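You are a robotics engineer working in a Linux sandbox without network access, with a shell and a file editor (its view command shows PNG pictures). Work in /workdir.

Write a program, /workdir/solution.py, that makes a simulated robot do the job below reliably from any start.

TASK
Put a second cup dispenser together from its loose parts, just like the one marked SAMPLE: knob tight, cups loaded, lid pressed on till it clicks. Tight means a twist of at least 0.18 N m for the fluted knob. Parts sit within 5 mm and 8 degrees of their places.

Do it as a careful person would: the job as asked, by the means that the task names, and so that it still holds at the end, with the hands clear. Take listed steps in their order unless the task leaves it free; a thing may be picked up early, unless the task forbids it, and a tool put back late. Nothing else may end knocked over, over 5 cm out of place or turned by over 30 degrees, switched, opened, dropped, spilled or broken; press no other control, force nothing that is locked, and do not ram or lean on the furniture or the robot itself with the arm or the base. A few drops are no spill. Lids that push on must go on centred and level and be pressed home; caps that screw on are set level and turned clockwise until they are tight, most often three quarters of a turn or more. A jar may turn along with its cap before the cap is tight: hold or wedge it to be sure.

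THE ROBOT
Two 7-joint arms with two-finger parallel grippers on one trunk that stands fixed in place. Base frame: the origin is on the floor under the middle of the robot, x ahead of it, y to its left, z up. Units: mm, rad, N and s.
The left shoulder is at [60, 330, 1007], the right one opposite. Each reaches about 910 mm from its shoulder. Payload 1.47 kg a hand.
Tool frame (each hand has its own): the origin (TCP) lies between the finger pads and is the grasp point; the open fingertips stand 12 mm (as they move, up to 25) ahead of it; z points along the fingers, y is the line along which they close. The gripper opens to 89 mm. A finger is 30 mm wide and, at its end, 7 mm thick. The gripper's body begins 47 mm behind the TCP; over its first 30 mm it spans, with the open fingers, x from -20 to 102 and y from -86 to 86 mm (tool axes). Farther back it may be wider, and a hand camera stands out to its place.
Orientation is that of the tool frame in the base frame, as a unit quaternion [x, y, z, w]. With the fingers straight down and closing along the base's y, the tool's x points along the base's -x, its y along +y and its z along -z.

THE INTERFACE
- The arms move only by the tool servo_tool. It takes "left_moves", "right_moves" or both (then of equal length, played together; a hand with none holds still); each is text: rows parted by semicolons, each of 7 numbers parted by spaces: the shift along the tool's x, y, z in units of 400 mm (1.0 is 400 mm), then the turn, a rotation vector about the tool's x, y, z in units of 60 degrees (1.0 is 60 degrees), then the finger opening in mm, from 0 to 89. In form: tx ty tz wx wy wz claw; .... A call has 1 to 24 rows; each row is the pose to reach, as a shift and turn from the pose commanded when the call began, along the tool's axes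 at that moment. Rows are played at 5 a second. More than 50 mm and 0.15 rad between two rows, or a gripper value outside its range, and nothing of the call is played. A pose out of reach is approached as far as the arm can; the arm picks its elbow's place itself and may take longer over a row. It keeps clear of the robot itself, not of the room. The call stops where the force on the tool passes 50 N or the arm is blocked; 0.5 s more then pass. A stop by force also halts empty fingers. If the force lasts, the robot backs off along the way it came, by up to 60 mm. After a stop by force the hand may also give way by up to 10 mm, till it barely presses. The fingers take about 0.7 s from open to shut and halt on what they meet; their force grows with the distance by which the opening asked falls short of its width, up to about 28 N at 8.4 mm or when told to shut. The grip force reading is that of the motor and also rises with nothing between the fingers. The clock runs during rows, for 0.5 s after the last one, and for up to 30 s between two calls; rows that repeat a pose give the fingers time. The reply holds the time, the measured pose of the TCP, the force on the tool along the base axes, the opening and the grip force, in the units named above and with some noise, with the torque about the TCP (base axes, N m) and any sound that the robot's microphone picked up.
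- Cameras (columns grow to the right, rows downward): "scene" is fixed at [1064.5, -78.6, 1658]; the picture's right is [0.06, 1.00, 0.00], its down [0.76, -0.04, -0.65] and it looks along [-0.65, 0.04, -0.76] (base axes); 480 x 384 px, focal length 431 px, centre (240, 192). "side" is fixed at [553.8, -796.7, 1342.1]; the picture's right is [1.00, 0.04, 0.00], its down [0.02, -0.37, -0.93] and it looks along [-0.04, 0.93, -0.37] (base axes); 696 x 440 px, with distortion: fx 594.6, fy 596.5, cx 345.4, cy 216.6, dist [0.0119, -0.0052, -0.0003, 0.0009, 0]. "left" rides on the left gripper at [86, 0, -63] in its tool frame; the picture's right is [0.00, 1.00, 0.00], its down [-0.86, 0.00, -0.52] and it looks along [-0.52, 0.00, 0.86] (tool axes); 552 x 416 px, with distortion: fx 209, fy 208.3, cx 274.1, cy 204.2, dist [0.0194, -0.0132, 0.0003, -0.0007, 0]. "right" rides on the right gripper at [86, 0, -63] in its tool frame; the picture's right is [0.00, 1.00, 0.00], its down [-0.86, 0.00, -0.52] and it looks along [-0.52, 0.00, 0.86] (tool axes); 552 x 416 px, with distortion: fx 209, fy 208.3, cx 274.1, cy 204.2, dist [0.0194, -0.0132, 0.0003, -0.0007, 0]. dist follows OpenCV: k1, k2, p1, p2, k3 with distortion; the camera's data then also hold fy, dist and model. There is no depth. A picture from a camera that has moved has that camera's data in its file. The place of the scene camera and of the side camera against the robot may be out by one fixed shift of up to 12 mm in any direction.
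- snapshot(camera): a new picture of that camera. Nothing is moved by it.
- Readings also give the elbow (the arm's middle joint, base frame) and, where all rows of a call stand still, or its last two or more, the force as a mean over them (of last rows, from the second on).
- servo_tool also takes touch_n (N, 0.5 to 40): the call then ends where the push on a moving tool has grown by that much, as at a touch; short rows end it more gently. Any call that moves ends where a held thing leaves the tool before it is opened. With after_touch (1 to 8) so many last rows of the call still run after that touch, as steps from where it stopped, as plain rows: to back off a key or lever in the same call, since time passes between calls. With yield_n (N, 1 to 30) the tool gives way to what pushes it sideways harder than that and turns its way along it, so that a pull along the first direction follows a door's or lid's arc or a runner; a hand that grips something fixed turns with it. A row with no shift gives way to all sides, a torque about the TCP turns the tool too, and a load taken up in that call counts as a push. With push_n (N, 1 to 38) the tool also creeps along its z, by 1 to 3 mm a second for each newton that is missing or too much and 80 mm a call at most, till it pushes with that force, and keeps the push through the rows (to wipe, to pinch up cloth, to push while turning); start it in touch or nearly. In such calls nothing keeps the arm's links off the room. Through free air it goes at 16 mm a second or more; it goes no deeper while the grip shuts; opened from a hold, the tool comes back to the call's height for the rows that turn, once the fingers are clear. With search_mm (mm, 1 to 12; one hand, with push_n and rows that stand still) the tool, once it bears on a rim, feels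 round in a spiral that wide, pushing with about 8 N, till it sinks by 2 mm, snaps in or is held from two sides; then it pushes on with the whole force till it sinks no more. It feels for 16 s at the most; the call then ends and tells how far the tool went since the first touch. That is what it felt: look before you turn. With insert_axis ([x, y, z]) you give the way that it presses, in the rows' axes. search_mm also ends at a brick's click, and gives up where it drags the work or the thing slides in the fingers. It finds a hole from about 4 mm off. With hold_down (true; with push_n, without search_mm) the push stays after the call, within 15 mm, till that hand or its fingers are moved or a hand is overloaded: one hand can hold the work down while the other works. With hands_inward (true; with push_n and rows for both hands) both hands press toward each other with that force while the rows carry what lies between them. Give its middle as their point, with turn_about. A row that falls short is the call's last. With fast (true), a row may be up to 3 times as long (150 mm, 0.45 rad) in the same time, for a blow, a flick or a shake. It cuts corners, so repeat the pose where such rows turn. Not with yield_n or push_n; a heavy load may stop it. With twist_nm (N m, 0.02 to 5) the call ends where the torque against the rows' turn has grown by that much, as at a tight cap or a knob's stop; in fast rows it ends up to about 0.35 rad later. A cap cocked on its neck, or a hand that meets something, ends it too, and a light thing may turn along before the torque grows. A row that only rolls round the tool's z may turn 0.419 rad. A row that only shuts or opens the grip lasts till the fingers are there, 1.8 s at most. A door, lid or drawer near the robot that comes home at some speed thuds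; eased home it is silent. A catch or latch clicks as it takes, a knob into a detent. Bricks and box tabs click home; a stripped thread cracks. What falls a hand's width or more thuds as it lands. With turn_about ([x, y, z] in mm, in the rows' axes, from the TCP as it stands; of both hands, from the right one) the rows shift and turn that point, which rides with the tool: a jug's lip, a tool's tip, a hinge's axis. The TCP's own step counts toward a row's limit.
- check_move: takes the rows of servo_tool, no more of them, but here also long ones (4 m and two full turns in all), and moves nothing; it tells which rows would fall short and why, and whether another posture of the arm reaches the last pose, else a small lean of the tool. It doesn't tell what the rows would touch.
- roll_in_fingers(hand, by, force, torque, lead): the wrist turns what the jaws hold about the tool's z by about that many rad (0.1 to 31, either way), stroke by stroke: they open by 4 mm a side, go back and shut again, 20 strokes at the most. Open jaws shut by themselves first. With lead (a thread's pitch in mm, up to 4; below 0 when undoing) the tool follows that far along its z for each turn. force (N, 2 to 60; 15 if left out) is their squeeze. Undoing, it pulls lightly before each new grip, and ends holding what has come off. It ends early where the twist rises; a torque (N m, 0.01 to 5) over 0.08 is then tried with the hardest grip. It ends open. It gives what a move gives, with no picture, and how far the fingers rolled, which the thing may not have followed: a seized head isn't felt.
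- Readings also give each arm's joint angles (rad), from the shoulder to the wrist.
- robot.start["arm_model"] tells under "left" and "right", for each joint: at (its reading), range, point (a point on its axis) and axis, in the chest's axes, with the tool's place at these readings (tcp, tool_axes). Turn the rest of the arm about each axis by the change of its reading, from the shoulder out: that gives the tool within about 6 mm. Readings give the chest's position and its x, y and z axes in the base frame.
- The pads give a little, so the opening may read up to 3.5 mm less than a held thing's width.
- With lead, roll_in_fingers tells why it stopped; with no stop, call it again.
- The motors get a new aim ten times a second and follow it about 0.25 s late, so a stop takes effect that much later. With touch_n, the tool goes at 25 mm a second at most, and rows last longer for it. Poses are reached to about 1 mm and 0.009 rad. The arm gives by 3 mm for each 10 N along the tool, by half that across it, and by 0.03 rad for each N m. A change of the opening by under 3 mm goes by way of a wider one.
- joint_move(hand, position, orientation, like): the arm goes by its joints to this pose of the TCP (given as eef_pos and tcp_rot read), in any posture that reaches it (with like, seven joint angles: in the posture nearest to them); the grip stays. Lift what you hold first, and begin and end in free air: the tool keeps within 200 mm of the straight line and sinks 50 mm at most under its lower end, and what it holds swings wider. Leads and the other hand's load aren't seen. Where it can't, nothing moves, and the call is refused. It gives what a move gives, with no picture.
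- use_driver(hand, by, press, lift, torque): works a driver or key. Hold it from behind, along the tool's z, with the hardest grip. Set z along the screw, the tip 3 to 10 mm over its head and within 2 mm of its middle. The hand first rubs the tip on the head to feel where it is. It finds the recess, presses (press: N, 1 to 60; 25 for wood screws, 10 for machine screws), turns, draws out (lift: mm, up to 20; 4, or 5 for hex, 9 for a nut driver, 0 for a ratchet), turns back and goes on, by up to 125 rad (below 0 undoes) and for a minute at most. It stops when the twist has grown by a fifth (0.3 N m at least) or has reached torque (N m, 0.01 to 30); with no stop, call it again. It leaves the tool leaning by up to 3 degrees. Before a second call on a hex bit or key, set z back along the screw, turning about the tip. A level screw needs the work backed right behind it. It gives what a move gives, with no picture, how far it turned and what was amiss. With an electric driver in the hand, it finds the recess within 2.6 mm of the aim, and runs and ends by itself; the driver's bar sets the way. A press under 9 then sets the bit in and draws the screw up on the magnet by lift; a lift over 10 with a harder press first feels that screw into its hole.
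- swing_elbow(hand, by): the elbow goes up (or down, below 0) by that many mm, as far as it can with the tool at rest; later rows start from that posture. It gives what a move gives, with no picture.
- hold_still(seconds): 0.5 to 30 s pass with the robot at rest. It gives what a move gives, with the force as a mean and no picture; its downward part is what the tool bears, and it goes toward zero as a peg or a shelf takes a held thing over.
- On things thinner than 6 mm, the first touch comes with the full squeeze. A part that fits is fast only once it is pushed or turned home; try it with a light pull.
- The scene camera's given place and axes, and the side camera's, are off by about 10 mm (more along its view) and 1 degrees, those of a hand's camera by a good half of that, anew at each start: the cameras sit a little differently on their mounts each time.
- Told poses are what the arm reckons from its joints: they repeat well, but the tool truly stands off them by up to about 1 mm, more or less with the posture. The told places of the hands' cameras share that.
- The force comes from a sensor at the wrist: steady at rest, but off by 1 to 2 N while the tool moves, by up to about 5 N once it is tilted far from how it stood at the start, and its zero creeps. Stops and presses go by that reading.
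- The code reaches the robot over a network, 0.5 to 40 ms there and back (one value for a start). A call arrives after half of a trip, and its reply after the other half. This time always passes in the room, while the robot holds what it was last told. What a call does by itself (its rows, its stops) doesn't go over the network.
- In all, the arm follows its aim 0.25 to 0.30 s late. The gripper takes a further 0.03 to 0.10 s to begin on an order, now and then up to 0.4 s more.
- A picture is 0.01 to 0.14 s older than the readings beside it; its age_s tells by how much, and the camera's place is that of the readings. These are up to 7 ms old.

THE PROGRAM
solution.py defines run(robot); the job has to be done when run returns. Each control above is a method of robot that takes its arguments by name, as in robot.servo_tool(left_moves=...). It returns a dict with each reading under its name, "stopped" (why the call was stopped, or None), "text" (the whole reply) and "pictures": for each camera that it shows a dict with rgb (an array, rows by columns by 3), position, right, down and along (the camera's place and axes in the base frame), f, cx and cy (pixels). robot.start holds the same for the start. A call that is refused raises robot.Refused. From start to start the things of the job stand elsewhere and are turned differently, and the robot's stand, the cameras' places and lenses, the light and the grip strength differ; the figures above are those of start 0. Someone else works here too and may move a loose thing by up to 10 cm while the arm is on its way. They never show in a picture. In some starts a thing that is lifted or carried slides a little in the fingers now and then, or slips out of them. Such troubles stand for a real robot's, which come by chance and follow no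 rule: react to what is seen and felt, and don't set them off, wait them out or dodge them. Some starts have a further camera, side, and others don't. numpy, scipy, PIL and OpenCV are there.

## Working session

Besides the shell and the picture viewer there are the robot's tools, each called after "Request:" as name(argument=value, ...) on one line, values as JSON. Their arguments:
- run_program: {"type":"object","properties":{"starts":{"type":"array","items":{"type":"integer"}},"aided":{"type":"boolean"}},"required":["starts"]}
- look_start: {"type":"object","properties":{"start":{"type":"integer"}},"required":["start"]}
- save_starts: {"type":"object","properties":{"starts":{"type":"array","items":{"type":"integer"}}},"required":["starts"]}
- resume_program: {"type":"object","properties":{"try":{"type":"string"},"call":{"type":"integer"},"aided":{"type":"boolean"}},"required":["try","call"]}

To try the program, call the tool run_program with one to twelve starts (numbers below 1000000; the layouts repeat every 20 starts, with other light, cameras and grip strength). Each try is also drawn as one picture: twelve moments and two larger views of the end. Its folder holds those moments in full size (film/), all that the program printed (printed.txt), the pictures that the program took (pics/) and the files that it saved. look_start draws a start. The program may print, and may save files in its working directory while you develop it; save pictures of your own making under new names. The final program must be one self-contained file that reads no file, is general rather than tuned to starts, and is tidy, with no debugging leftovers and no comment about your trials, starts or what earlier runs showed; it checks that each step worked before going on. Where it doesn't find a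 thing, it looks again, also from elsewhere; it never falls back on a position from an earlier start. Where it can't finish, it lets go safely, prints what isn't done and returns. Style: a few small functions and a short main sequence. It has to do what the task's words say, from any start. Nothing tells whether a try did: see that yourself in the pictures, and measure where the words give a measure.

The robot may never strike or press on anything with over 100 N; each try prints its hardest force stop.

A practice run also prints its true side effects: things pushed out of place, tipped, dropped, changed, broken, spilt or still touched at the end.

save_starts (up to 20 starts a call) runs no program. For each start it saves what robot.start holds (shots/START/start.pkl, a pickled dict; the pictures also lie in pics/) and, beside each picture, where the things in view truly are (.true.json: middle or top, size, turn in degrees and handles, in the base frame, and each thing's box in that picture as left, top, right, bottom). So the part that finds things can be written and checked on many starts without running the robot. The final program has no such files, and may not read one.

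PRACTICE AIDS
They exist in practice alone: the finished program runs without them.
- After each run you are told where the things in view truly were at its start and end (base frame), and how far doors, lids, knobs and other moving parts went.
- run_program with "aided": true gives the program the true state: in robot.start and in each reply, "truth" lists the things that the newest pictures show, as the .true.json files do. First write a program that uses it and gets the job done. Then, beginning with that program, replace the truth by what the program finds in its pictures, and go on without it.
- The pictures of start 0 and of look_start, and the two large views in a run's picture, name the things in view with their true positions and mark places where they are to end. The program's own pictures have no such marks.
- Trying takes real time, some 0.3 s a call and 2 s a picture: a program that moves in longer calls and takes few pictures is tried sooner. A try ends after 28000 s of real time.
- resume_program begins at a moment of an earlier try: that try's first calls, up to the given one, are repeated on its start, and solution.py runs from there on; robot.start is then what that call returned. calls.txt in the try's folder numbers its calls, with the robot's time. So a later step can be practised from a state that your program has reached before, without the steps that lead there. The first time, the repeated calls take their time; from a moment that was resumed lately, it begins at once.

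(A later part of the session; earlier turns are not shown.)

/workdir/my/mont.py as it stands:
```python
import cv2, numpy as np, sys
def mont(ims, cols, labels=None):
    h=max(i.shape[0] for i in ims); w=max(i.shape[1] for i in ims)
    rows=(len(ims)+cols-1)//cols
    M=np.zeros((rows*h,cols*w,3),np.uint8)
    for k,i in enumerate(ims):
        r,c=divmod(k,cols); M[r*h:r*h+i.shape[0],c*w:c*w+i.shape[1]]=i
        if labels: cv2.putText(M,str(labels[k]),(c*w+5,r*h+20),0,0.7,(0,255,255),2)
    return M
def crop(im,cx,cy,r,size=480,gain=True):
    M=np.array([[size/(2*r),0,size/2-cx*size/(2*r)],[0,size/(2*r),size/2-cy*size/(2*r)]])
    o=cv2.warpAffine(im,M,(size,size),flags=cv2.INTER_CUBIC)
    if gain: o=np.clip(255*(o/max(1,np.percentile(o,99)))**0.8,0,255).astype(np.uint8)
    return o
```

```bash
cd /workdir; ls; ls my runs; cat my/lib1.py
```

```text
my
pics
runs
shots
solution.py
start0
my:
a.png
b.png
dimfit.py
e1.py
e2.py
e3.py
e4.py
e5.py
env.py
lib0.py
lib1.py
mont.py
ov.pkl
samples.png
scene_0.png
scene_1.png
tplan.py

runs:
002_start14
003_start14
004_start14
005_start14
006_start14
007_start14
008_start14
import pickle
import cv2
import numpy as np
from scipy.spatial.transform import Rotation

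TABLE = 900.0
UP = np.array([0.0, 0.0, 1.0])
ARM_X = 72.0
def ring(radius, z0, z1, x=0.0): return (True, x, radius, radius, z0, z1)
def block(hx, hy, z0, z1, x=0.0): return (False, x, hx, hy, z0, z1)
SHAPES = {
 'base': [block(70, 55, 0, 16, 24), ring(34.5, 16, 21), block(15, 15, 16, 61, ARM_X)],
 'dish': [ring(29, 0, 18)],
 'column': [block(11, 11, 0, 144), ring(3, 144, 162)],
 'bracket': [ring(36, 0, 17.5), block(13, 14, 0, 17.5, 45), block(15, 15, 0, 23.5, ARM_X)],
 'knob': [ring(14, 0, 17)],
 'collar': [ring(29, 0, 17.5), ring(33.5, 17.5, 35)],
 'tube': [ring(29, 0, 75)],
 'cups': [ring(19, 0, 50), ring(25, 50, 136)],
 'lid': [ring(33, 0, 12), ring(10.5, 12, 30)],
 'sample': [block(71, 55, 0, 25, 23), ring(36, 100, 262), block(15, 15, 0, 190, ARM_X), block(30,15,140,170,45)],
}
# part: grip x, width, lowest fingertip height, symmetry, seat x, seat z, entry z
JOB = {
 'dish': (0, 58, 7, 0, 0, 16, 21),
 'column': (0, 22, 105, 90, ARM_X, 16, 61),
 'bracket': (ARM_X, 30, 3, 360, 0, 143, 178),
 'knob': (0, 27, 2, 0, ARM_X, 166, 178),
 'collar': (0, 67, 19.5, 0, 0, 143, 161),
 'tube': (0, 58, 45, 0, 0, 165, 178),
 'cups': (0, 50, 112, 0, 0, 104, 240),
 'lid': (0, 21, 14.5, 0, 0, 232, 240),
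}
def frame(pos, yaw=0.0):
    T = np.eye(4); T[:3, :3] = Rotation.from_euler('z', yaw, degrees=True).as_matrix(); T[:3, 3] = pos
    return T
def yaw_of(T): return np.degrees(np.arctan2(T[1, 0], T[0, 0]))
def apply(T, P): return P @ np.swapaxes(T[..., :3, :3], -1, -2) + T[..., None, :3, 3]
def wrap(a, period=360.0): return (a + period / 2) % period - period / 2
def tool_frames(poses):
    poses = np.asarray(poses, float)
    h, t = np.radians(poses[..., 3]), np.radians(poses[..., 4])
    d = np.stack([np.cos(h), np.sin(h), 0 * h], -1)
    x = d * np.cos(t)[..., None] + UP * np.sin(t)[..., None]
    z = d * np.sin(t)[..., None] - UP * np.cos(t)[..., None]
    T = np.zeros(poses.shape[:-1] + (4, 4)); T[..., 3, 3] = 1
    T[..., :3, :] = np.stack([x, np.cross(z, x), z, poses[..., :3]], -1)
    return T
def fingertip(width): return np.sqrt(55 ** 2 - (width / 2 - 9) ** 2) - 30
def hand_spheres(width):
    tip, y = fingertip(width), width / 2
    half = [(x, y + 4, z, 4) for x in (-11, 0, 11) for z in (tip - 4, tip - 14, tip - 26)]
    half += [(x, y + 9, tip - 40, 11) for x in (-6, 6)] + [(0, y + 24, tip - 58, 14), (0, y / 2 + 50, -72, 14)]
    half += [(0, 25, -72, 26), (0, 0, -72, 26), (0, 20, -110, 38)]
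    rest = [(-42, 0, -97, 28), (92, 0, -72, 24), (58, 0, -96, 12), (0, 0, -150, 54), (0, 0, -195, 50), (0, 0, -240, 52)]
    return np.array(half + [(x, -y, z, r) for x, y, z, r in half] + rest)
def part_spheres(name):
    out = []
    for round_, x, a, b, z0, z1 in SHAPES[name]:
        r = min(6, a, (z1 - z0) / 2); t = np.linspace(0, 2 * np.pi, 12 if a > 16 else 8, endpoint=False)
        for z in np.linspace(z0 + r, z1 - r, int((z1 - z0) / 25) + 2):
            out += [(x + (a - r) * np.cos(u) * (1 if round_ else 1.3), (b - r) * np.sin(u) * (1 if round_ else 1.3), z, r) for u in t]
    return np.array(out)
def distance(name, T, P):
    Q = (P - T[:3, 3]) @ T[:3, :3]; best = np.inf
    for round_, x, a, b, z0, z1 in SHAPES[name]:
        dx, dy = np.abs(Q[..., 0] - x), np.abs(Q[..., 1])
        side = np.maximum(np.hypot(dx, dy) - a, 0) if round_ else np.hypot(np.maximum(dx - a, 0), np.maximum(dy - b, 0))
        best = np.minimum(best, np.hypot(side, np.maximum(np.abs(Q[..., 2] - (z0 + z1) / 2) - (z1 - z0) / 2, 0)))
    return best

class Arm:
    def __init__(self, robot, side):
        self.robot, self.side, self.sign = robot, side, 1 if side == 'left' else -1
        model = robot.start['arm_model'][side]
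        axes, origin = np.array(robot.start['chest axes']), np.array(robot.start['chest position'])
        self.at, self.limits = np.array(model['at']), np.array(model['range']).T
        self.points, self.axes = np.array(model['point']) @ axes + origin, np.array(model['axis']) @ axes
        self.tool0 = frame(np.array(model['tcp']) @ axes + origin)
        self.tool0[:3, :3] = (np.array(model['tool_axes']) @ axes).T
        self.opening = 89.0
        self.read(robot.start)
    def read(self, reply):
        get = lambda key: np.array(reply[f'{self.side}_{key}'], float)
        self.T = frame(get('eef_pos')); self.T[:3, :3] = Rotation.from_quat(get('tcp_rot')).as_matrix()
        self.joints, self.width, self.force, self.torque = map(get, ('joint angles', 'grip_width', 'ft_force', 'ft_torque'))
        self.reply = reply
        return reply
    def bearing(self, P):
        d = np.asarray(P)[..., :2] - self.points[0, :2]
        return np.degrees(np.arctan2(d[..., 1], d[..., 0]))
    def unwind(self, poses):
        poses = np.array(poses, float); b = self.bearing(poses)
        poses[..., 3] = b + wrap(poses[..., 3] - b)
        return poses
    @property
    def pose(self):
        x, y, z = self.T[:3, :3].T; h = np.arctan2(y[0], -y[1])
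        return self.unwind([*self.T[:3, 3], np.degrees(h), np.degrees(np.arctan2(x[2], -z[2]))])
    def links(self, q):
        T = np.tile(np.eye(4), (len(q), 1, 1)); points, axes = [], []
        for point, axis, turn in zip(self.points, self.axes, (q - self.at).T):
            points.append(T[:, :3, :3] @ point + T[:, :3, 3]); axes.append(T[:, :3, :3] @ axis)
            step = np.tile(np.eye(4), (len(q), 1, 1))
            step[:, :3, :3] = Rotation.from_rotvec(np.outer(turn, axis)).as_matrix()
            step[:, :3, 3] = point - step[:, :3, :3] @ point
            T = T @ step
        return T @ self.tool0, np.stack(points, 1), np.stack(axes, 1)
    def solve(self, poses):
        goal, bearing = tool_frames(poses), self.bearing(poses)
        q = np.tile([0, -0.1, 0, 1.6, 0, 1.4, 0], (len(poses), 1))
        twist = np.radians(poses[:, 3] - bearing) * self.sign
        q[:, 0], q[:, 2], q[:, 6] = -self.sign * np.radians(bearing) - 0.2 * twist, 0.2 * twist, twist
        for _ in range(14):
            T, points, axes = self.links(q)
            turn = Rotation.from_matrix(goal[:, :3, :3] @ T[:, :3, :3].swapaxes(1, 2)).as_rotvec()
            error = np.c_[(goal - T)[:, :3, 3] / 300, turn]
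            J = np.concatenate([np.cross(axes, T[:, None, :3, 3] - points) / 300, axes], 2)
            dq = (J @ np.linalg.solve(J.swapaxes(1, 2) @ J + 1e-3 * np.eye(6), error[..., None]))[..., 0]
            q = np.clip(q + dq / np.maximum(1, np.abs(dq).max(1) / 0.5)[:, None], self.limits[0] + 0.12, self.limits[1] - 0.12)
        return q, (np.linalg.norm(error, axis=1) < 3e-3) & (q[:, 3] > 0.62)
    def arm_spheres(self, q):
        T, points, axes = self.links(q)
        elbow, wrist, across = points[:, 3], points[:, 5], axes[:, 5]
        fore = axes[:, 4] * np.sign(np.sum(axes[:, 4] * (wrist - elbow), 1))[:, None]
        centres = [wrist + s * across for s in (-55, 0, 55)] + [wrist - s * fore for s in (60, 120, 180, 240, 300)] + [elbow]
        return np.stack(centres, 1), np.array([52, 55, 52, 85, 70, 58, 55, 55, 80.0])
    def clearance(self, poses, things, width, held=None, grasped=None):
        """held: (name, part frame in the tool frame)"""
        shape, poses = poses.shape[:-1], poses.reshape(-1, 5)
        q, reached = self.solve(poses); T = tool_frames(poses); hand = hand_spheres(width)
        if held:
            part = part_spheres(held[0]); hand = np.r_[hand, np.c_[apply(held[1], part[:, :3]), part[:, 3]]]
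        centres, radii = self.arm_spheres(q)
        P, radii = np.concatenate([apply(T, hand[:, :3]), centres], 1), np.r_[hand[:, 3], radii]
        gap = P[..., 2] - TABLE + 15 * (radii < 12)
        for name, where in things.items():
            if name != grasped: gap = np.minimum(gap, distance(name, where, P))
        return np.where(reached, (gap - radii).min(1), -200).reshape(shape)
    def send(self, frames, **options):
        rows = []
        for T in np.linalg.inv(self.T) @ frames:
            row = [*T[:3, 3] / 400, *Rotation.from_matrix(T[:3, :3]).as_rotvec(degrees=True) / 60, self.opening]
            rows.append(' '.join(f'{v:.5f}' for v in row))
        return self.read(self.robot.servo_tool(**{self.side + '_moves': ';'.join(rows)}, **options))
    def move(self, *waypoints, step=40, **options):
        path = sample_path([self.pose, *waypoints], step)[1:]
        path = np.r_[path, path[-1:]]
        for first in range(0, len(path), 22):
            r=self.send(tool_frames(path[first:first + 22]), **options)
            if r['stopped']: return False
        return True
    def grip(self, opening):
        self.opening = opening
        self.send(np.array([self.T]))
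    def say(s, tag='',full=False):
        r=s.reply
        extra={k:str(v)[:100] for k,v in r.items() if not k.startswith(('left','right','chest','stopped ')) and k not in('text','truth','pictures','time_s') and v is not None}
        print(f"{tag:14s} {s.side[0]} t={r.get('time_s')} pose={s.pose.round(1)} F={s.force} T={s.torque} w={s.width} gf={r.get(s.side+'_gripper_force')}",extra or '')

def sample_path(waypoints, step):
    out = [waypoints[0]]
    for a, b in zip(waypoints, waypoints[1:]):
        d = np.subtract(b, a)
        n = int(np.ceil(max(np.linalg.norm(d[:3]), 6 * np.hypot(*d[3:]), 1e-3) / step))
        out += [a + d * k / n for k in range(1, n + 1)]
    return np.array(out)
def raised(poses, dz): return np.asarray(poses) + np.multiply.outer(dz, [0, 0, 1, 0, 0])
def route(arm, goal, things, held=None):
    start = arm.pose; paths = []
    for z in np.arange(0, 330, 30) + max(start[2], goal[2]):
        for pull in (0, 0.15, 0.3):
            corners = [np.r_[p[:2] + pull * (arm.points[0, :2] - p[:2]), z, p[3:]] for p in (start, goal)]
            paths.append([start, *corners, goal])
    samples = [sample_path(p, 20) for p in paths]
    gaps = np.split(arm.clearance(np.concatenate(samples), things, arm.opening if not held else float(arm.width), held), np.cumsum([len(s) for s in samples])[:-1])
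    score = [min(g.min(), 25) + np.minimum(g - 25, 0).sum() * 0.1 - 0.15 * len(g) for g in gaps]
    k = int(np.argmax(score)); print('  route gap', gaps[k].min().round(), 'z', paths[k][1][2].round())
    return paths[k][1:]
def grasp_poses(name, T, headings, tilt):
    gx, width, low = JOB[name][:3]; t = np.radians(tilt)
    anchor = apply(T, np.array([[gx, 0, low + 8 * np.cos(t) + 15 * abs(np.sin(t))]]))[0]
    poses = np.c_[np.tile(anchor, (len(headings), 1)), headings, np.full(len(headings), tilt)]
    poses[:, :3] -= tool_frames(poses)[:, :3, 2] * (fingertip(width) - 8)
    return poses
def seat(name, things):
    return things['base'] @ frame([JOB[name][4], 0, JOB[name][5]])
def plan(arms, name, things):
    gx, width, low, period, sx, sz, entry = JOB[name]
    turns = np.arange(0, 360, {0: 15, 90: 90, 360: 180}[period]); options = []
    ideal = {'column': 15, 'bracket': 10, 'knob': 0, 'dish': 10, 'collar': 15, 'lid': 15}.get(name, 30)
    for arm in arms:
        for tilt in (-10, 0, 10, 20, 30, 40, 50):
            ends = []
            for T, rise, w in ((things[name], 50, min(89, width + 24)), (seat(name, things), entry - sz + 15, min(89, width + 12))):
                poses = arm.unwind(grasp_poses(name, T, yaw_of(T) + turns, tilt))
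                line = poses[:, None] + raised(np.zeros(5), np.linspace(0, rise, 4))
                others = {k: v for k, v in things.items() if k != name and not (T is not things[name] and k == {'dish': 'base', 'bracket': 'column', 'knob': 'bracket', 'collar': 'bracket','cups':'tube'}.get(name))}
                gap = arm.clearance(line, others, w).min(1)
                ends.append((poses, 4 * np.minimum(gap, 8) + np.minimum(gap, 25) - np.abs(poses[:, 3] - arm.bearing(poses)) / 12, gap))
            (A, a, ga), (B, b, gb) = ends
            total = a[:, None] + b - abs(tilt - ideal) / 2 - np.abs(A[:, None, 3] - B[:, 3]) / 40
            if period == 360: total[0, 1] = total[1, 0] = -1e4
            i, j = np.unravel_index(total.argmax(), total.shape)
            options.append((total[i, j], arm, A[i], B[j], ga[i], gb[j]))
    best = max(options, key=lambda o: o[0])
    print('plan', name, best[1].side, best[2].round(), best[3].round(), 'gaps', np.round(best[4:]))
    return best[1:4]
NAMES = {'dispenser base': ('base', 24), 'drip dish': ('dish', 0), 'square column': ('column', 0), 'ring bracket': ('bracket', 25.5), 'collar': ('collar', 0),
  'clear tube': ('tube', 0), 'cup stack': ('cups', 0), 'fluted knob': ('knob', 0), 'dispenser lid': ('lid', 0), 'sample cup dispenser': ('sample', 23)}
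def true_things(truth):
    out = {}
    for t in truth:
        if t['name'] in NAMES:
            n, off = NAMES[t['name']]
            out[n] = frame([*t['centre'][:2], t['foot_top_z'][0]], t['yaw'] + 90) @ frame([-off, 0, 0])
    return out
```

```bash
cd /workdir; cat my/e5.py; echo ------; cat my/e4.py; echo ------; cat my/dimfit.py
```

```text
np.set_printoptions(suppress=True)
def show(truth,names):
    return ' | '.join(f"{t['name'][-5:]} {t['centre']} {t['yaw']} {t['tilt']}" for t in truth if NAMES.get(t['name'],[0])[0] in names)
def run(robot):
    arm=Arm(robot,'right'); arm.opening=42
    robot.snapshot(camera='scene')
    K=frame([448,40,1069.0])
    for rep in range(2):
        arm.move(grasp_poses('knob',K,[90],10)[0]); arm.move(grasp_poses('knob',K,[90],10)[0]); arm.grip(0)
        for k in range(1,26):
            ref=arm.T; arm.T=tool_frames(grasp_poses('knob',K,[90-3*k+3],10))[0]
            arm.send(tool_frames(grasp_poses('knob',K,[90-3*k]*3,10))); print(arm.pose[3].round(1),arm.force,arm.torque,arm.width,arm.reply.get('heard',''),show(arm.reply['truth'],['knob','base']))
        arm.grip(42); print('open',show(arm.reply['truth'],['knob','base','bracket']))
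------
import time
np.set_printoptions(suppress=True)
LOG=[]
def snap(arm,tag):
    pic=arm.robot.snapshot(camera=arm.side)['pictures'][arm.side]
    LOG.append(dict(tag=tag,cam=arm.side,pic=pic,T=arm.T,q=arm.joints,width=arm.width,truth=arm.robot.hold_still(seconds=0.5).get('truth')))
    pickle.dump(LOG,open('log.pkl','wb'))
    return LOG[-1]['truth']
def show(truth,name):
    print('      ',' | '.join(f"{t['name']} {t['centre']} {t['yaw']} {t['tilt']} {t['foot_top_z']}" for t in truth if NAMES.get(t['name'],[0])[0] in (name,'base')))
def park(arm,things):
    arm.move(*route(arm,arm.unwind([250,arm.sign*400,1270,0,0]),things))
def run(robot):
    t0=time.time()
    arms=[Arm(robot,'left'),Arm(robot,'right')]
    robot.snapshot(camera='scene')
    things=true_things(robot.hold_still(seconds=0.5)['truth']); print(list(things))
    arm=last=arms[1]; arm.opening=40
    for k in range(3):
        r=arm.read(robot.roll_in_fingers(hand=arm.side,by=25.0,force=25,torque=0.25,lead=1.0)); arm.say('roll'); show(r['truth'],'knob'); print(time.time()-t0)
        if r['fingers rolled']<24: break
    arm.move(raised(arm.pose,60),step=20)
    for name in list(JOB)[4:]:
        gx, width, low, period, sx, sz, entry = JOB[name]
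        arm,A,B=plan(arms,name,things)
        if last and last is not arm: park(last,things)
        last=arm
        arm.opening=min(89,width+24)
        arm.move(*route(arm,raised(A,60),things))
        T0=things[name]; things.update(true_things(snap(arm,name+' hover')))
        if np.linalg.norm(T0[:3,3]-things[name][:3,3])>3: print('MOVED',T0[:3,3],things[name][:3,3])
        for attempt in range(2):
            A=arm.unwind(grasp_poses(name,things[name],A[3:4],A[4])[0])
            arm.move(A,step=20); arm.grip(0); arm.say('grip')
            held=(name,np.linalg.inv(arm.T)@things.pop(name))
            arm.move(raised(A,50),step=20); show(snap(arm,name+' lifted'),name)
            B=arm.unwind(grasp_poses(name,seat(name,things),B[3:4],B[4])[0])
            top=raised(B,entry-sz+15)
            arm.move(*route(arm,top,things,held)); arm.move(top); arm.say('above'); tr=snap(arm,name+' above'); show(tr,name)
            if [t['tilt'] for t in tr if NAMES.get(t['name'],[0])[0]==name][0]<3 or attempt: break
            arm.move(*route(arm,raised(A,40),things,held)); arm.move(A,step=4,touch_n=4); arm.grip(min(89,width+24)); things[name]=true_things(arm.reply['truth'])[name]; show(arm.reply['truth'],name)
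        arm.move(raised(B,entry-sz+4)); 
        end=raised(B,-8 if name!='cups' else 240-104-112+2)
        arm.move(end,step=4,touch_n=6); arm.say('touch'); print('      short',(arm.pose-B).round(1)); show(arm.reply['truth'],name)
        if name!='cups':
            for n in ([12] if name!='lid' else [8,12,16,20,25,30]):
                arm.send(np.array([arm.T]*8),push_n=n,insert_axis=list(-arm.T[2,:3])); arm.say('push'); print('      short',(arm.pose-B).round(1)); show(arm.reply['truth'],name)
        arm.grip(min(89,width+14)); arm.say('open')
        arm.move(raised(arm.pose,60),step=20); tr=snap(arm,name+' done'); show(tr,name); things[name]=seat(name,things); things['base']=true_things(tr).get('base',things['base'])
        print(time.time()-t0)
    park(last,things)
------
import numpy as np, cv2, pickle, sys
sys.path.insert(0,'/workdir/my')
from mont import *
from scipy.spatial.transform import Rotation as Rot
from scipy.optimize import least_squares
from scipy.ndimage import map_coordinates
def shapes(d):
    C=lambda r,z0,z1,x=0:('c',x,r,r,z0,z1)
    B=lambda x,hx,hy,z0,z1:('b',x,hx,hy,z0,z1)
    return {
    'dispenser base':[B(d['px'],d['phx'],d['phy'],3,d['pz']-2),C(d['rr'],d['pz'],d['rz']),C(d['ri'],d['rz'],d['rz']),B(d['sx'],d['sh'],d['sh'],d['pz'],d['sz']),B(d['sx'],d['si'],d['si'],d['sz'],d['sz'])],
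    'ring bracket':[C(d['br'],0,d['bz']),C(d['bi'],d['bz'],d['bz']),B(d['bx'],d['bh'],d['bh'],0,d['bt']),C(d['bo'],d['bt'],d['bt'],d['bx']),B(46,14,d['nh'],0,d['bz'])],
    'collar':[C(d['cl'],0,d['cz']),C(d['cr'],d['cz'],d['ct']),C(d['ci'],d['ct'],d['ct'])],
    'drip dish':[C(d['dr'],0,d['dz']),C(d['di'],d['dz'],d['dz'])],
    'fluted knob':[C(d['kr'],3,d['kz']),C(d['ki'],d['kz2'],d['kz2'])],
    'dispenser lid':[C(d['lr'],0,d['lz']),C(d['lk'],d['lz'],d['lt'])],
    'clear tube':[C(d['tr'],0,d['tb']),C(d['tr2'],d['tb'],d['tz']),C(d['ti'],d['tz'],d['tz'])],
    'square column':[B(0,d['qh'],d['qh'],0,d['qz']),C(d['qr'],d['qz'],d['qt'])],
    'cup stack':[C(d['ul'],0,0.01),C(d['ur'],d['uz'],d['ut']),C(d['ui'],d['ut'],d['ut'])]}
D0=dict(px=22,phx=70,phy=55,pz=16,rr=33,rz=20,ri=30,sx=72,sh=15,sz=61,si=13,br=36,bz=16,bi=30,bx=72,bh=15,bt=24,bo=3.5,nh=14,cl=29,cz=17,cr=33.5,ct=35,ci=32,dr=29,dz=18,di=26,kr=13,kz=16,kz2=17,ki=3,lr=33,lz=13,lk=10,lt=30,tr=29,tb=58,tr2=29,tz=75,ti=27,qh=11,qz=143,qr=3,qt=162,ul=17,ur=25,uz=50,ut=136,ui=23)
def edges(sh,eye):
    P=[];T=[]
    for k,x,a,b,z0,z1 in sh:
        if k=='c':
            t=np.linspace(0,2*np.pi,40 if a>12 else 12,endpoint=False)
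            for z in ([z1] if z1-z0<0.1 else [z0,z1]):
                P.append(np.c_[x+a*np.cos(t),a*np.sin(t),z+0*t]); T.append(np.c_[-np.sin(t),np.cos(t),0*t])
            if z1-z0>0.1:
                d=np.hypot(eye[0]-x,eye[1]); t0=np.arctan2(eye[1],eye[0]-x); dt=np.arccos(min(1,a/d))
                z=np.linspace(z0,z1,7)[1:-1]
                for t in(t0-dt,t0+dt):
                    P.append(np.c_[x+a*np.cos(t)+0*z,a*np.sin(t)+0*z,z]); T.append(np.tile([0,0,1.],(5,1)))
        else:
            u=np.linspace(-.8,.8,8); o=np.ones(8)
            for z in ([z1] if z1-z0<0.1 else [z0,z1]):
                for s in(-1,1):
                    P+= [np.c_[x+a*u,s*b*o,z*o],np.c_[x+s*a*o,b*u,z*o]]; T+=[np.c_[o,0*o,0*o],np.c_[0*o,o,0*o]]
            if z1-z0>20:
                for s in(-1,1):
                    for s2 in(-1,1):
                        P.append(np.c_[x+s*a*o,s2*b*o,(z0+z1)/2+u*(z1-z0)/2]); T.append(np.c_[0*o,0*o,o])
    return np.vstack(P),np.vstack(T)
def hidden(sh,P,eye,m=0.4):
    H=np.zeros(len(P),bool); d=eye-P; d=np.where(np.abs(d)<1e-9,1e-9,d)
    for k,x,a,b,z0,z1 in sh:
        if z1-z0<0.1: continue
        Q=P-[x,0,0]
        tz=np.sort([(z0+m-Q[:,2])/d[:,2],(z1-m-Q[:,2])/d[:,2]],0); lo,hi=np.maximum(tz[0],0),np.minimum(tz[1],1)
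        if k=='c':
            A=(d[:,:2]**2).sum(1); Bq=(Q[:,:2]*d[:,:2]).sum(1); Cq=(Q[:,:2]**2).sum(1)-(a-m)**2
            s=np.sqrt(np.maximum(Bq**2-A*Cq,0)); lo=np.maximum(lo,(-Bq-s)/A); hi=np.minimum(hi,(-Bq+s)/A)
        else:
            for i,h in((0,a-m),(1,b-m)):
                t=np.sort([(-h-Q[:,i])/d[:,i],(h-Q[:,i])/d[:,i]],0); lo=np.maximum(lo,t[0]); hi=np.minimum(hi,t[1])
        H|=hi>lo
    return H
def Rz(a): c,s=np.cos(a),np.sin(a); return np.array([[c,-s,0],[s,c,0],[0,0,1]])
class V:
    def __init__(s,l):
        p=l['pic']; s.side=l['cam']; s.K=np.array([[p['f'],0,p['cx']],[0,p['fy'],p['cy']],[0,0,1]]); s.dist=p['dist']
        s.rgb=p['rgb']; s.R0=np.c_[p['right'],p['down'],p['along']]; s.p0=p['position']
        f=np.log(cv2.GaussianBlur(s.rgb.astype(np.float32),(0,0),0.6)+25); m=f.mean(2,keepdims=True); s.f=m+2*(f-m)
        s.f=cv2.GaussianBlur(s.rgb.astype(np.float32),(0,0),0.6)/100
        dark=(cv2.GaussianBlur(s.rgb,(0,0),1).max(2)<45).astype(np.uint8); dark[:225]=0; dark[392:]=1
        n,lab=cv2.connectedComponents(dark); s.mask=cv2.dilate((lab==lab[-1,276]).astype(np.uint8),np.ones((9,9)))>0
    def cam(s,c): return s.p0+s.R0@c[:3], s.R0@Rot.from_rotvec(c[3:]/200).as_matrix()
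    def proj(s,P,c):
        p,R=s.cam(c); Q=(P-p)@R; z=np.maximum(Q[:,2],1); x,y=Q[:,0]/z,Q[:,1]/z; r=np.minimum(x*x+y*y,3); k1,k2,p1,p2,_=s.dist; g=1+k1*r+k2*r*r
        return np.c_[s.K[0,0]*(x*g+2*p1*x*y+p2*(r+2*x*x))+s.K[0,2],s.K[1,1]*(y*g+p1*(r+2*y*y)+2*p2*x*y)+s.K[1,2]]
if __name__=='__main__':
    L=pickle.load(open('runs/004_start14/log.pkl','rb'))
    views=[V(l) for l in L[4:]]
    T={t['name']:t for t in __import__('json').load(open('shots/14/pics/000_left.true.json'))['things']}
    names=list(shapes(D0)); keys=list(D0)
    poses=[]
    for n in names:
        t=T[n]; a=np.radians(t['yaw']+90); off={'dispenser base':22,'ring bracket':25.5}.get(n,0)
        poses.append([t['centre'][0]-off*np.cos(a),t['centre'][1]-off*np.sin(a),a*50])
    x0=np.r_[np.zeros(12),np.ravel(poses),[D0[k] for k in keys]]
    sig=np.r_[np.full(12,6.),np.full(3*len(names),1.),np.full(len(keys),3.)]
    x=x0.copy()
    def unpack(x): return {'left':x[:6],'right':x[6:12]},x[12:12+3*len(names)].reshape(-1,3),shapes(dict(zip(keys,x[12+3*len(names):])))
    def world(v,i,cams,ps,S):
        R=Rz(ps[i,2]/50); o=np.r_[ps[i,:2],900]; eye=v.cam(cams[v.side])[0]
        P,Tg=edges(S[names[i]],R.T@(eye-o)); return P@R.T+o,Tg@R.T,eye
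    for it,rad in enumerate([16,12,9,7,6,5,4,4,3,3,2,2]):
        cams,ps,S=unpack(x); M=[]
        for v in views:
            for i,n in enumerate(names):
                if it<3 and n not in('dispenser base','ring bracket','fluted knob','clear tube'): continue
                P,Tg,eye=world(v,i,cams,ps,S)
                ok=np.ones(len(P),bool)
                for j,m in enumerate(names):
                    R=Rz(ps[j,2]/50); o=np.r_[ps[j,:2],900]; ok&=~hidden(S[m],(P-o)@R,(eye-o)@R)
                ok&=~hidden([('c',0,45,45,0,262)],P-[530,165,900],eye-[530,165,900])
                u=v.proj(P,cams[v.side]); t=v.proj(P+Tg*.1,cams[v.side])-u; nrm=np.c_[-t[:,1],t[:,0]]/(np.linalg.norm(t,axis=1)[:,None]+1e-9)
                ok&=(u[:,0]>8)&(u[:,0]<544)&(u[:,1]>8)&(u[:,1]<400)&(np.linalg.norm(P-eye,axis=1)<330)
                ok[ok]&=~v.mask[u[ok,1].astype(int),u[ok,0].astype(int)]
                if ok.sum()<10: continue
                s=np.arange(-rad-.5,rad+.6,.25); G=(u[ok,None]+nrm[ok,None]*s[None,:,None]).astype(np.float32)
                pr=cv2.remap(v.f,G[...,0],G[...,1],cv2.INTER_CUBIC); g=np.linalg.norm(pr[:,4:]-pr[:,:-4],axis=2); sc=s[2:-2]
                pk=np.zeros_like(g); pk[:,1:-1]=g[:,1:-1]*((g[:,1:-1]>=g[:,2:])&(g[:,1:-1]>=g[:,:-2]))
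                b=(pk*np.exp(-(sc/rad)**2*1.5)).argmax(1); st=pk[np.arange(len(b)),b]; w=st/(st+0.08)*(st>0.03)
                M.append((v,i,ok,u[ok]+nrm[ok]*sc[b][:,None],nrm[ok],w))
        def res(x,sel=None):
            cams,ps,S=unpack(x); return [((v.proj(world(v,i,cams,ps,S)[0][ok],cams[v.side])-q)*nr).sum(1) for v,i,ok,q,nr,w in M]
        r0=np.concatenate(res(x)); free=range(12 if it<3 else len(x)); J=np.zeros((len(r0),len(x)))
        for k in free:
            dx=np.zeros(len(x)); dx[k]=.01; J[:,k]=(np.concatenate(res(x+dx))-r0)/.01
        w0=np.concatenate([m[5] for m in M]); dx=np.zeros(len(x))
        for _ in range(10):
            r=r0+J@dx; w=w0/(1+(r/(rad/4))**2)**2*.3
            dx=np.linalg.solve((J.T*w)@J+np.diag(sig**-2),-(J.T*w)@r0-(x-x0)/sig**2)
        x+=dx; print(it,len(r0),np.median(np.abs(r)).round(2),x[:12].round(1))
    print({k:round(float(a),1) for k,a in zip(keys,x[12+3*len(names):])}); print((x-x0)[12:12+3*len(names)].reshape(-1,3).round(1).tolist())
    cams,ps,S=unpack(x); ims={}
    for v,i,ok,q,nr,w in M:
        im=ims.setdefault(id(v),cv2.resize(v.rgb[:,:,::-1],None,fx=3,fy=3,interpolation=cv2.INTER_CUBIC))
        for a in v.proj(world(v,i,cams,ps,S)[0][ok],cams[v.side]): cv2.circle(im,tuple(int(t) for t in(a*3+1)*8),12,(0,0,255),-1,cv2.LINE_AA,3)
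    pickle.dump([ims.get(id(v)) for v in views],open('my/ov.pkl','wb'))
    I=[None]*4+[ims.get(id(v)) for v in views]
    cv2.imwrite('my/a.png',mont([crop(I[i],3*x,3*y,3*r,480) for i,x,y,r in [(6,270,200,110),(7,290,170,120),(16,280,215,95),(8,280,180,50),(11,470,270,80),(21,243,85,40),(22,280,200,100),(20,265,220,70),(11,280,225,65),(10,485,185,45),(23,200,290,100),(17,270,230,95)]],4))
```

Request:
resume_program(try="008_start14", call=170, aided=true)

```text
start 14: the program ran to its end; ended at 390 s after 59 calls; force stops 0; side effects: none; picture: runs/009_start14/film.png
truly, at the start (base frame, mm): dispenser base middle [400.0, 40.0, 930.0], turned -90.0 degrees; drip dish middle [304.0, 204.0, 909.0], turned -63.0 degrees; square column middle [453.0, -87.0, 981.0], turned -109.0 degrees; ring bracket middle [314.0, -139.0, 912.0], turned 170.0 degrees; collar middle [404.0, 152.0, 917.0], turned -81.0 degrees; clear tube middle [430.0, -215.0, 937.0], turned 64.0 degrees; cup stack middle [528.0, -106.0, 968.0], turned 64.0 degrees; fluted knob middle [274.0, 89.0, 908.0], turned 44.0 degrees; dispenser lid middle [572.0, 23.0, 915.0], turned -107.0 degrees; scanner power key middle [535.0, -180.0, 924.0], slid to -0.0 (shut 0.0, open 2.0); sample cup dispenser middle [544.0, 184.0, 1031.0], turned -35.0 degrees; scan key middle [567.0, -180.0, 924.0], slid to -0.0 (shut 0.0, open 2.0); pocket scanner middle [566.0, -180.0, 912.0], turned -90.0 degrees; orange print paper cup middle [734.0, -181.0, 931.0], turned -160.0 degrees; coin print paper cup middle [737.0, -98.0, 939.0], turned -15.0 degrees; blank ticket holder middle [690.0, -12.0, 885.0], slid to 0.0 (shut 0.0, open 1533.0)
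truly, at the end (base frame, mm): dispenser base middle [428.0, 90.0, 930.0], turned -158.0 degrees; drip dish middle [418.0, 112.0, 925.0], turned -142.0 degrees; square column middle [446.0, 45.0, 997.0], turned -158.0 degrees; ring bracket middle [429.0, 88.0, 1055.0], turned -159.0 degrees; collar middle [455.0, 205.0, 917.0], turned -59.0 degrees; clear tube middle [430.0, -215.0, 937.0], turned 64.0 degrees; cup stack middle [528.0, -106.0, 968.0], turned 64.0 degrees; fluted knob middle [446.0, 45.0, 1075.0], turned -65.0 degrees; dispenser lid middle [572.0, 23.0, 915.0], turned -107.0 degrees; sample cup dispenser middle [544.0, 184.0, 1031.0], turned -35.0 degrees; scanner power key middle [535.0, -180.0, 924.0], slid to -0.0 (shut 0.0, open 2.0); scan key middle [567.0, -180.0, 924.0], slid to -0.0 (shut 0.0, open 2.0); pocket scanner middle [566.0, -180.0, 912.0], turned -90.0 degrees; blank ticket holder middle [690.0, -12.0, 885.0], slid to 0.0 (shut 0.0, open 1533.0); coin print paper cup middle [749.0, -19.0, 939.0], turned -132.0 degrees; coin print paper cup middle [759.0, 83.0, 931.0], turned -127.0 degrees
truly, parts that move: scanner power key slides from 0 (shut) to 2 (open) mm: -0 at the start, -0 to -0 on the way, -0 at the end; scan key slides from 0 (shut) to 2 (open) mm: -0 at the start, -0 to -0 on the way, -0 at the end; blank ticket holder slides from 0 (shut) to 1533 (open) mm: 0 at the start, 0 to 0 on the way, 0 at the end
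.0 1
72.4 [-2.7  1.3  0. ] [0.05 0.1  0.19] 28.3   base [428.0, 90.0, 931.0] -159.0 0 |  knob [447.0, 45.0, 1076.0] -58.0 1
69.2 [-2.9  1.2  0.2] [0.04 0.09 0.16] 27.9   base [428.0, 90.0, 931.0] -158.0 0 |  knob [448.0, 45.0, 1076.0] -58.0 1
66.0 [-3.5 -0.2  1.3] [0.08 0.22 0.12] 27.9   base [428.0, 90.0, 931.0] -158.0 0 |  knob [448.0, 45.0, 1076.0] -58.0 1
63.2 [-2.9 -0.2 -0.1] [0.07 0.21 0.08] 27.6   base [428.0, 90.0, 931.0] -158.0 0 |  knob [448.0, 45.0, 1076.0] -58.0 1
59.8 [-3.4 -0.1  1.4] [0.07 0.24 0.02] 27.2   base [428.0, 90.0, 931.0] -158.0 0 |  knob [448.0, 45.0, 1076.0] -58.0 1
56.9 [-3.  -0.3  1.3] [0.11 0.13 0.05] 26.4   base [428.0, 89.0, 931.0] -158.0 1 |  knob [449.0, 45.0, 1076.0] -57.0 1
54.5 [-3.4  1.  -0.3] [0.15 0.21 0.36] 26.4   base [428.0, 90.0, 931.0] -158.0 1 |  knob [448.0, 45.0, 1076.0] -58.0 1
51.8 [-3.4  0.7  1.1] [0.08 0.06 0.44] 26.4   base [428.0, 90.0, 931.0] -158.0 1 |  knob [449.0, 46.0, 1076.0] -59.0 1
49.0 [-3.4  0.8  1.2] [0.04 0.05 0.48] 26.4   base [428.0, 90.0, 931.0] -158.0 1 |  knob [448.0, 46.0, 1076.0] -62.0 1
45.8 [-3.7  1.   1.4] [0.1  0.07 0.45] 26.8   base [428.0, 90.0, 931.0] -158.0 1 |  knob [448.0, 45.0, 1076.0] -63.0 1
43.0 [-3.5  1.1  1.1] [0.06 0.06 0.44] 27.2   base [428.0, 90.0, 931.0] -158.0 1 |  knob [448.0, 45.0, 1076.0] -64.0 1
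39.5 [-3.  1.  0.] [0.18 0.16 0.39] 27.6   base [428.0, 90.0, 931.0] -158.0 1 |  knob [448.0, 45.0, 1076.0] -64.0 1
36.4 [-3.1  1.2  0. ] [0.11 0.07 0.36] 27.9   base [428.0, 90.0, 931.0] -158.0 1 |  knob [448.0, 44.0, 1076.0] -64.0 1
33.6 [-3.   0.9  0.1] [0.12 0.09 0.34] 27.9   base [428.0, 90.0, 931.0] -158.0 1 |  knob [447.0, 44.0, 1076.0] -65.0 1
30.6 [-2.8  1.6  0.1] [0.15 0.14 0.32] 27.9   base [428.0, 90.0, 931.0] -158.0 1 |  knob [447.0, 44.0, 1076.0] -65.0 1
27.8 [-2.6  1.2 -0.1] [0.12 0.13 0.3 ] 28.3   base [428.0, 90.0, 931.0] -158.0 1 |  knob [447.0, 43.0, 1076.0] -65.0 1
24.2 [-1.3  1.9  0. ] [0.14 0.08 0.25] 28.3   base [428.0, 89.0, 931.0] -158.0 1 |  knob [447.0, 43.0, 1076.0] -65.0 1
21.4 [-2.4  1.6 -0.2] [0.17 0.12 0.24] 28.3   base [428.0, 89.0, 931.0] -158.0 1 |  knob [447.0, 43.0, 1076.0] -65.0 1
18.5 [-1.9  1.7 -0.1] [0.16 0.15 0.2 ] 27.9   base [428.0, 89.0, 931.0] -158.0 1 |  knob [447.0, 43.0, 1076.0] -65.0 1
15.2 [-1.3  2.  -0.1] [0.16 0.11 0.15] 27.9   base [428.0, 89.0, 931.0] -158.0 1 |  knob [447.0, 42.0, 1076.0] -65.0 1
open  base [428.0, 90.0, 930.0] -158.0 0 | acket [429.0, 88.0, 1055.0] -159.0 0 |  knob [446.0, 45.0, 1075.0] -65.0 0
```

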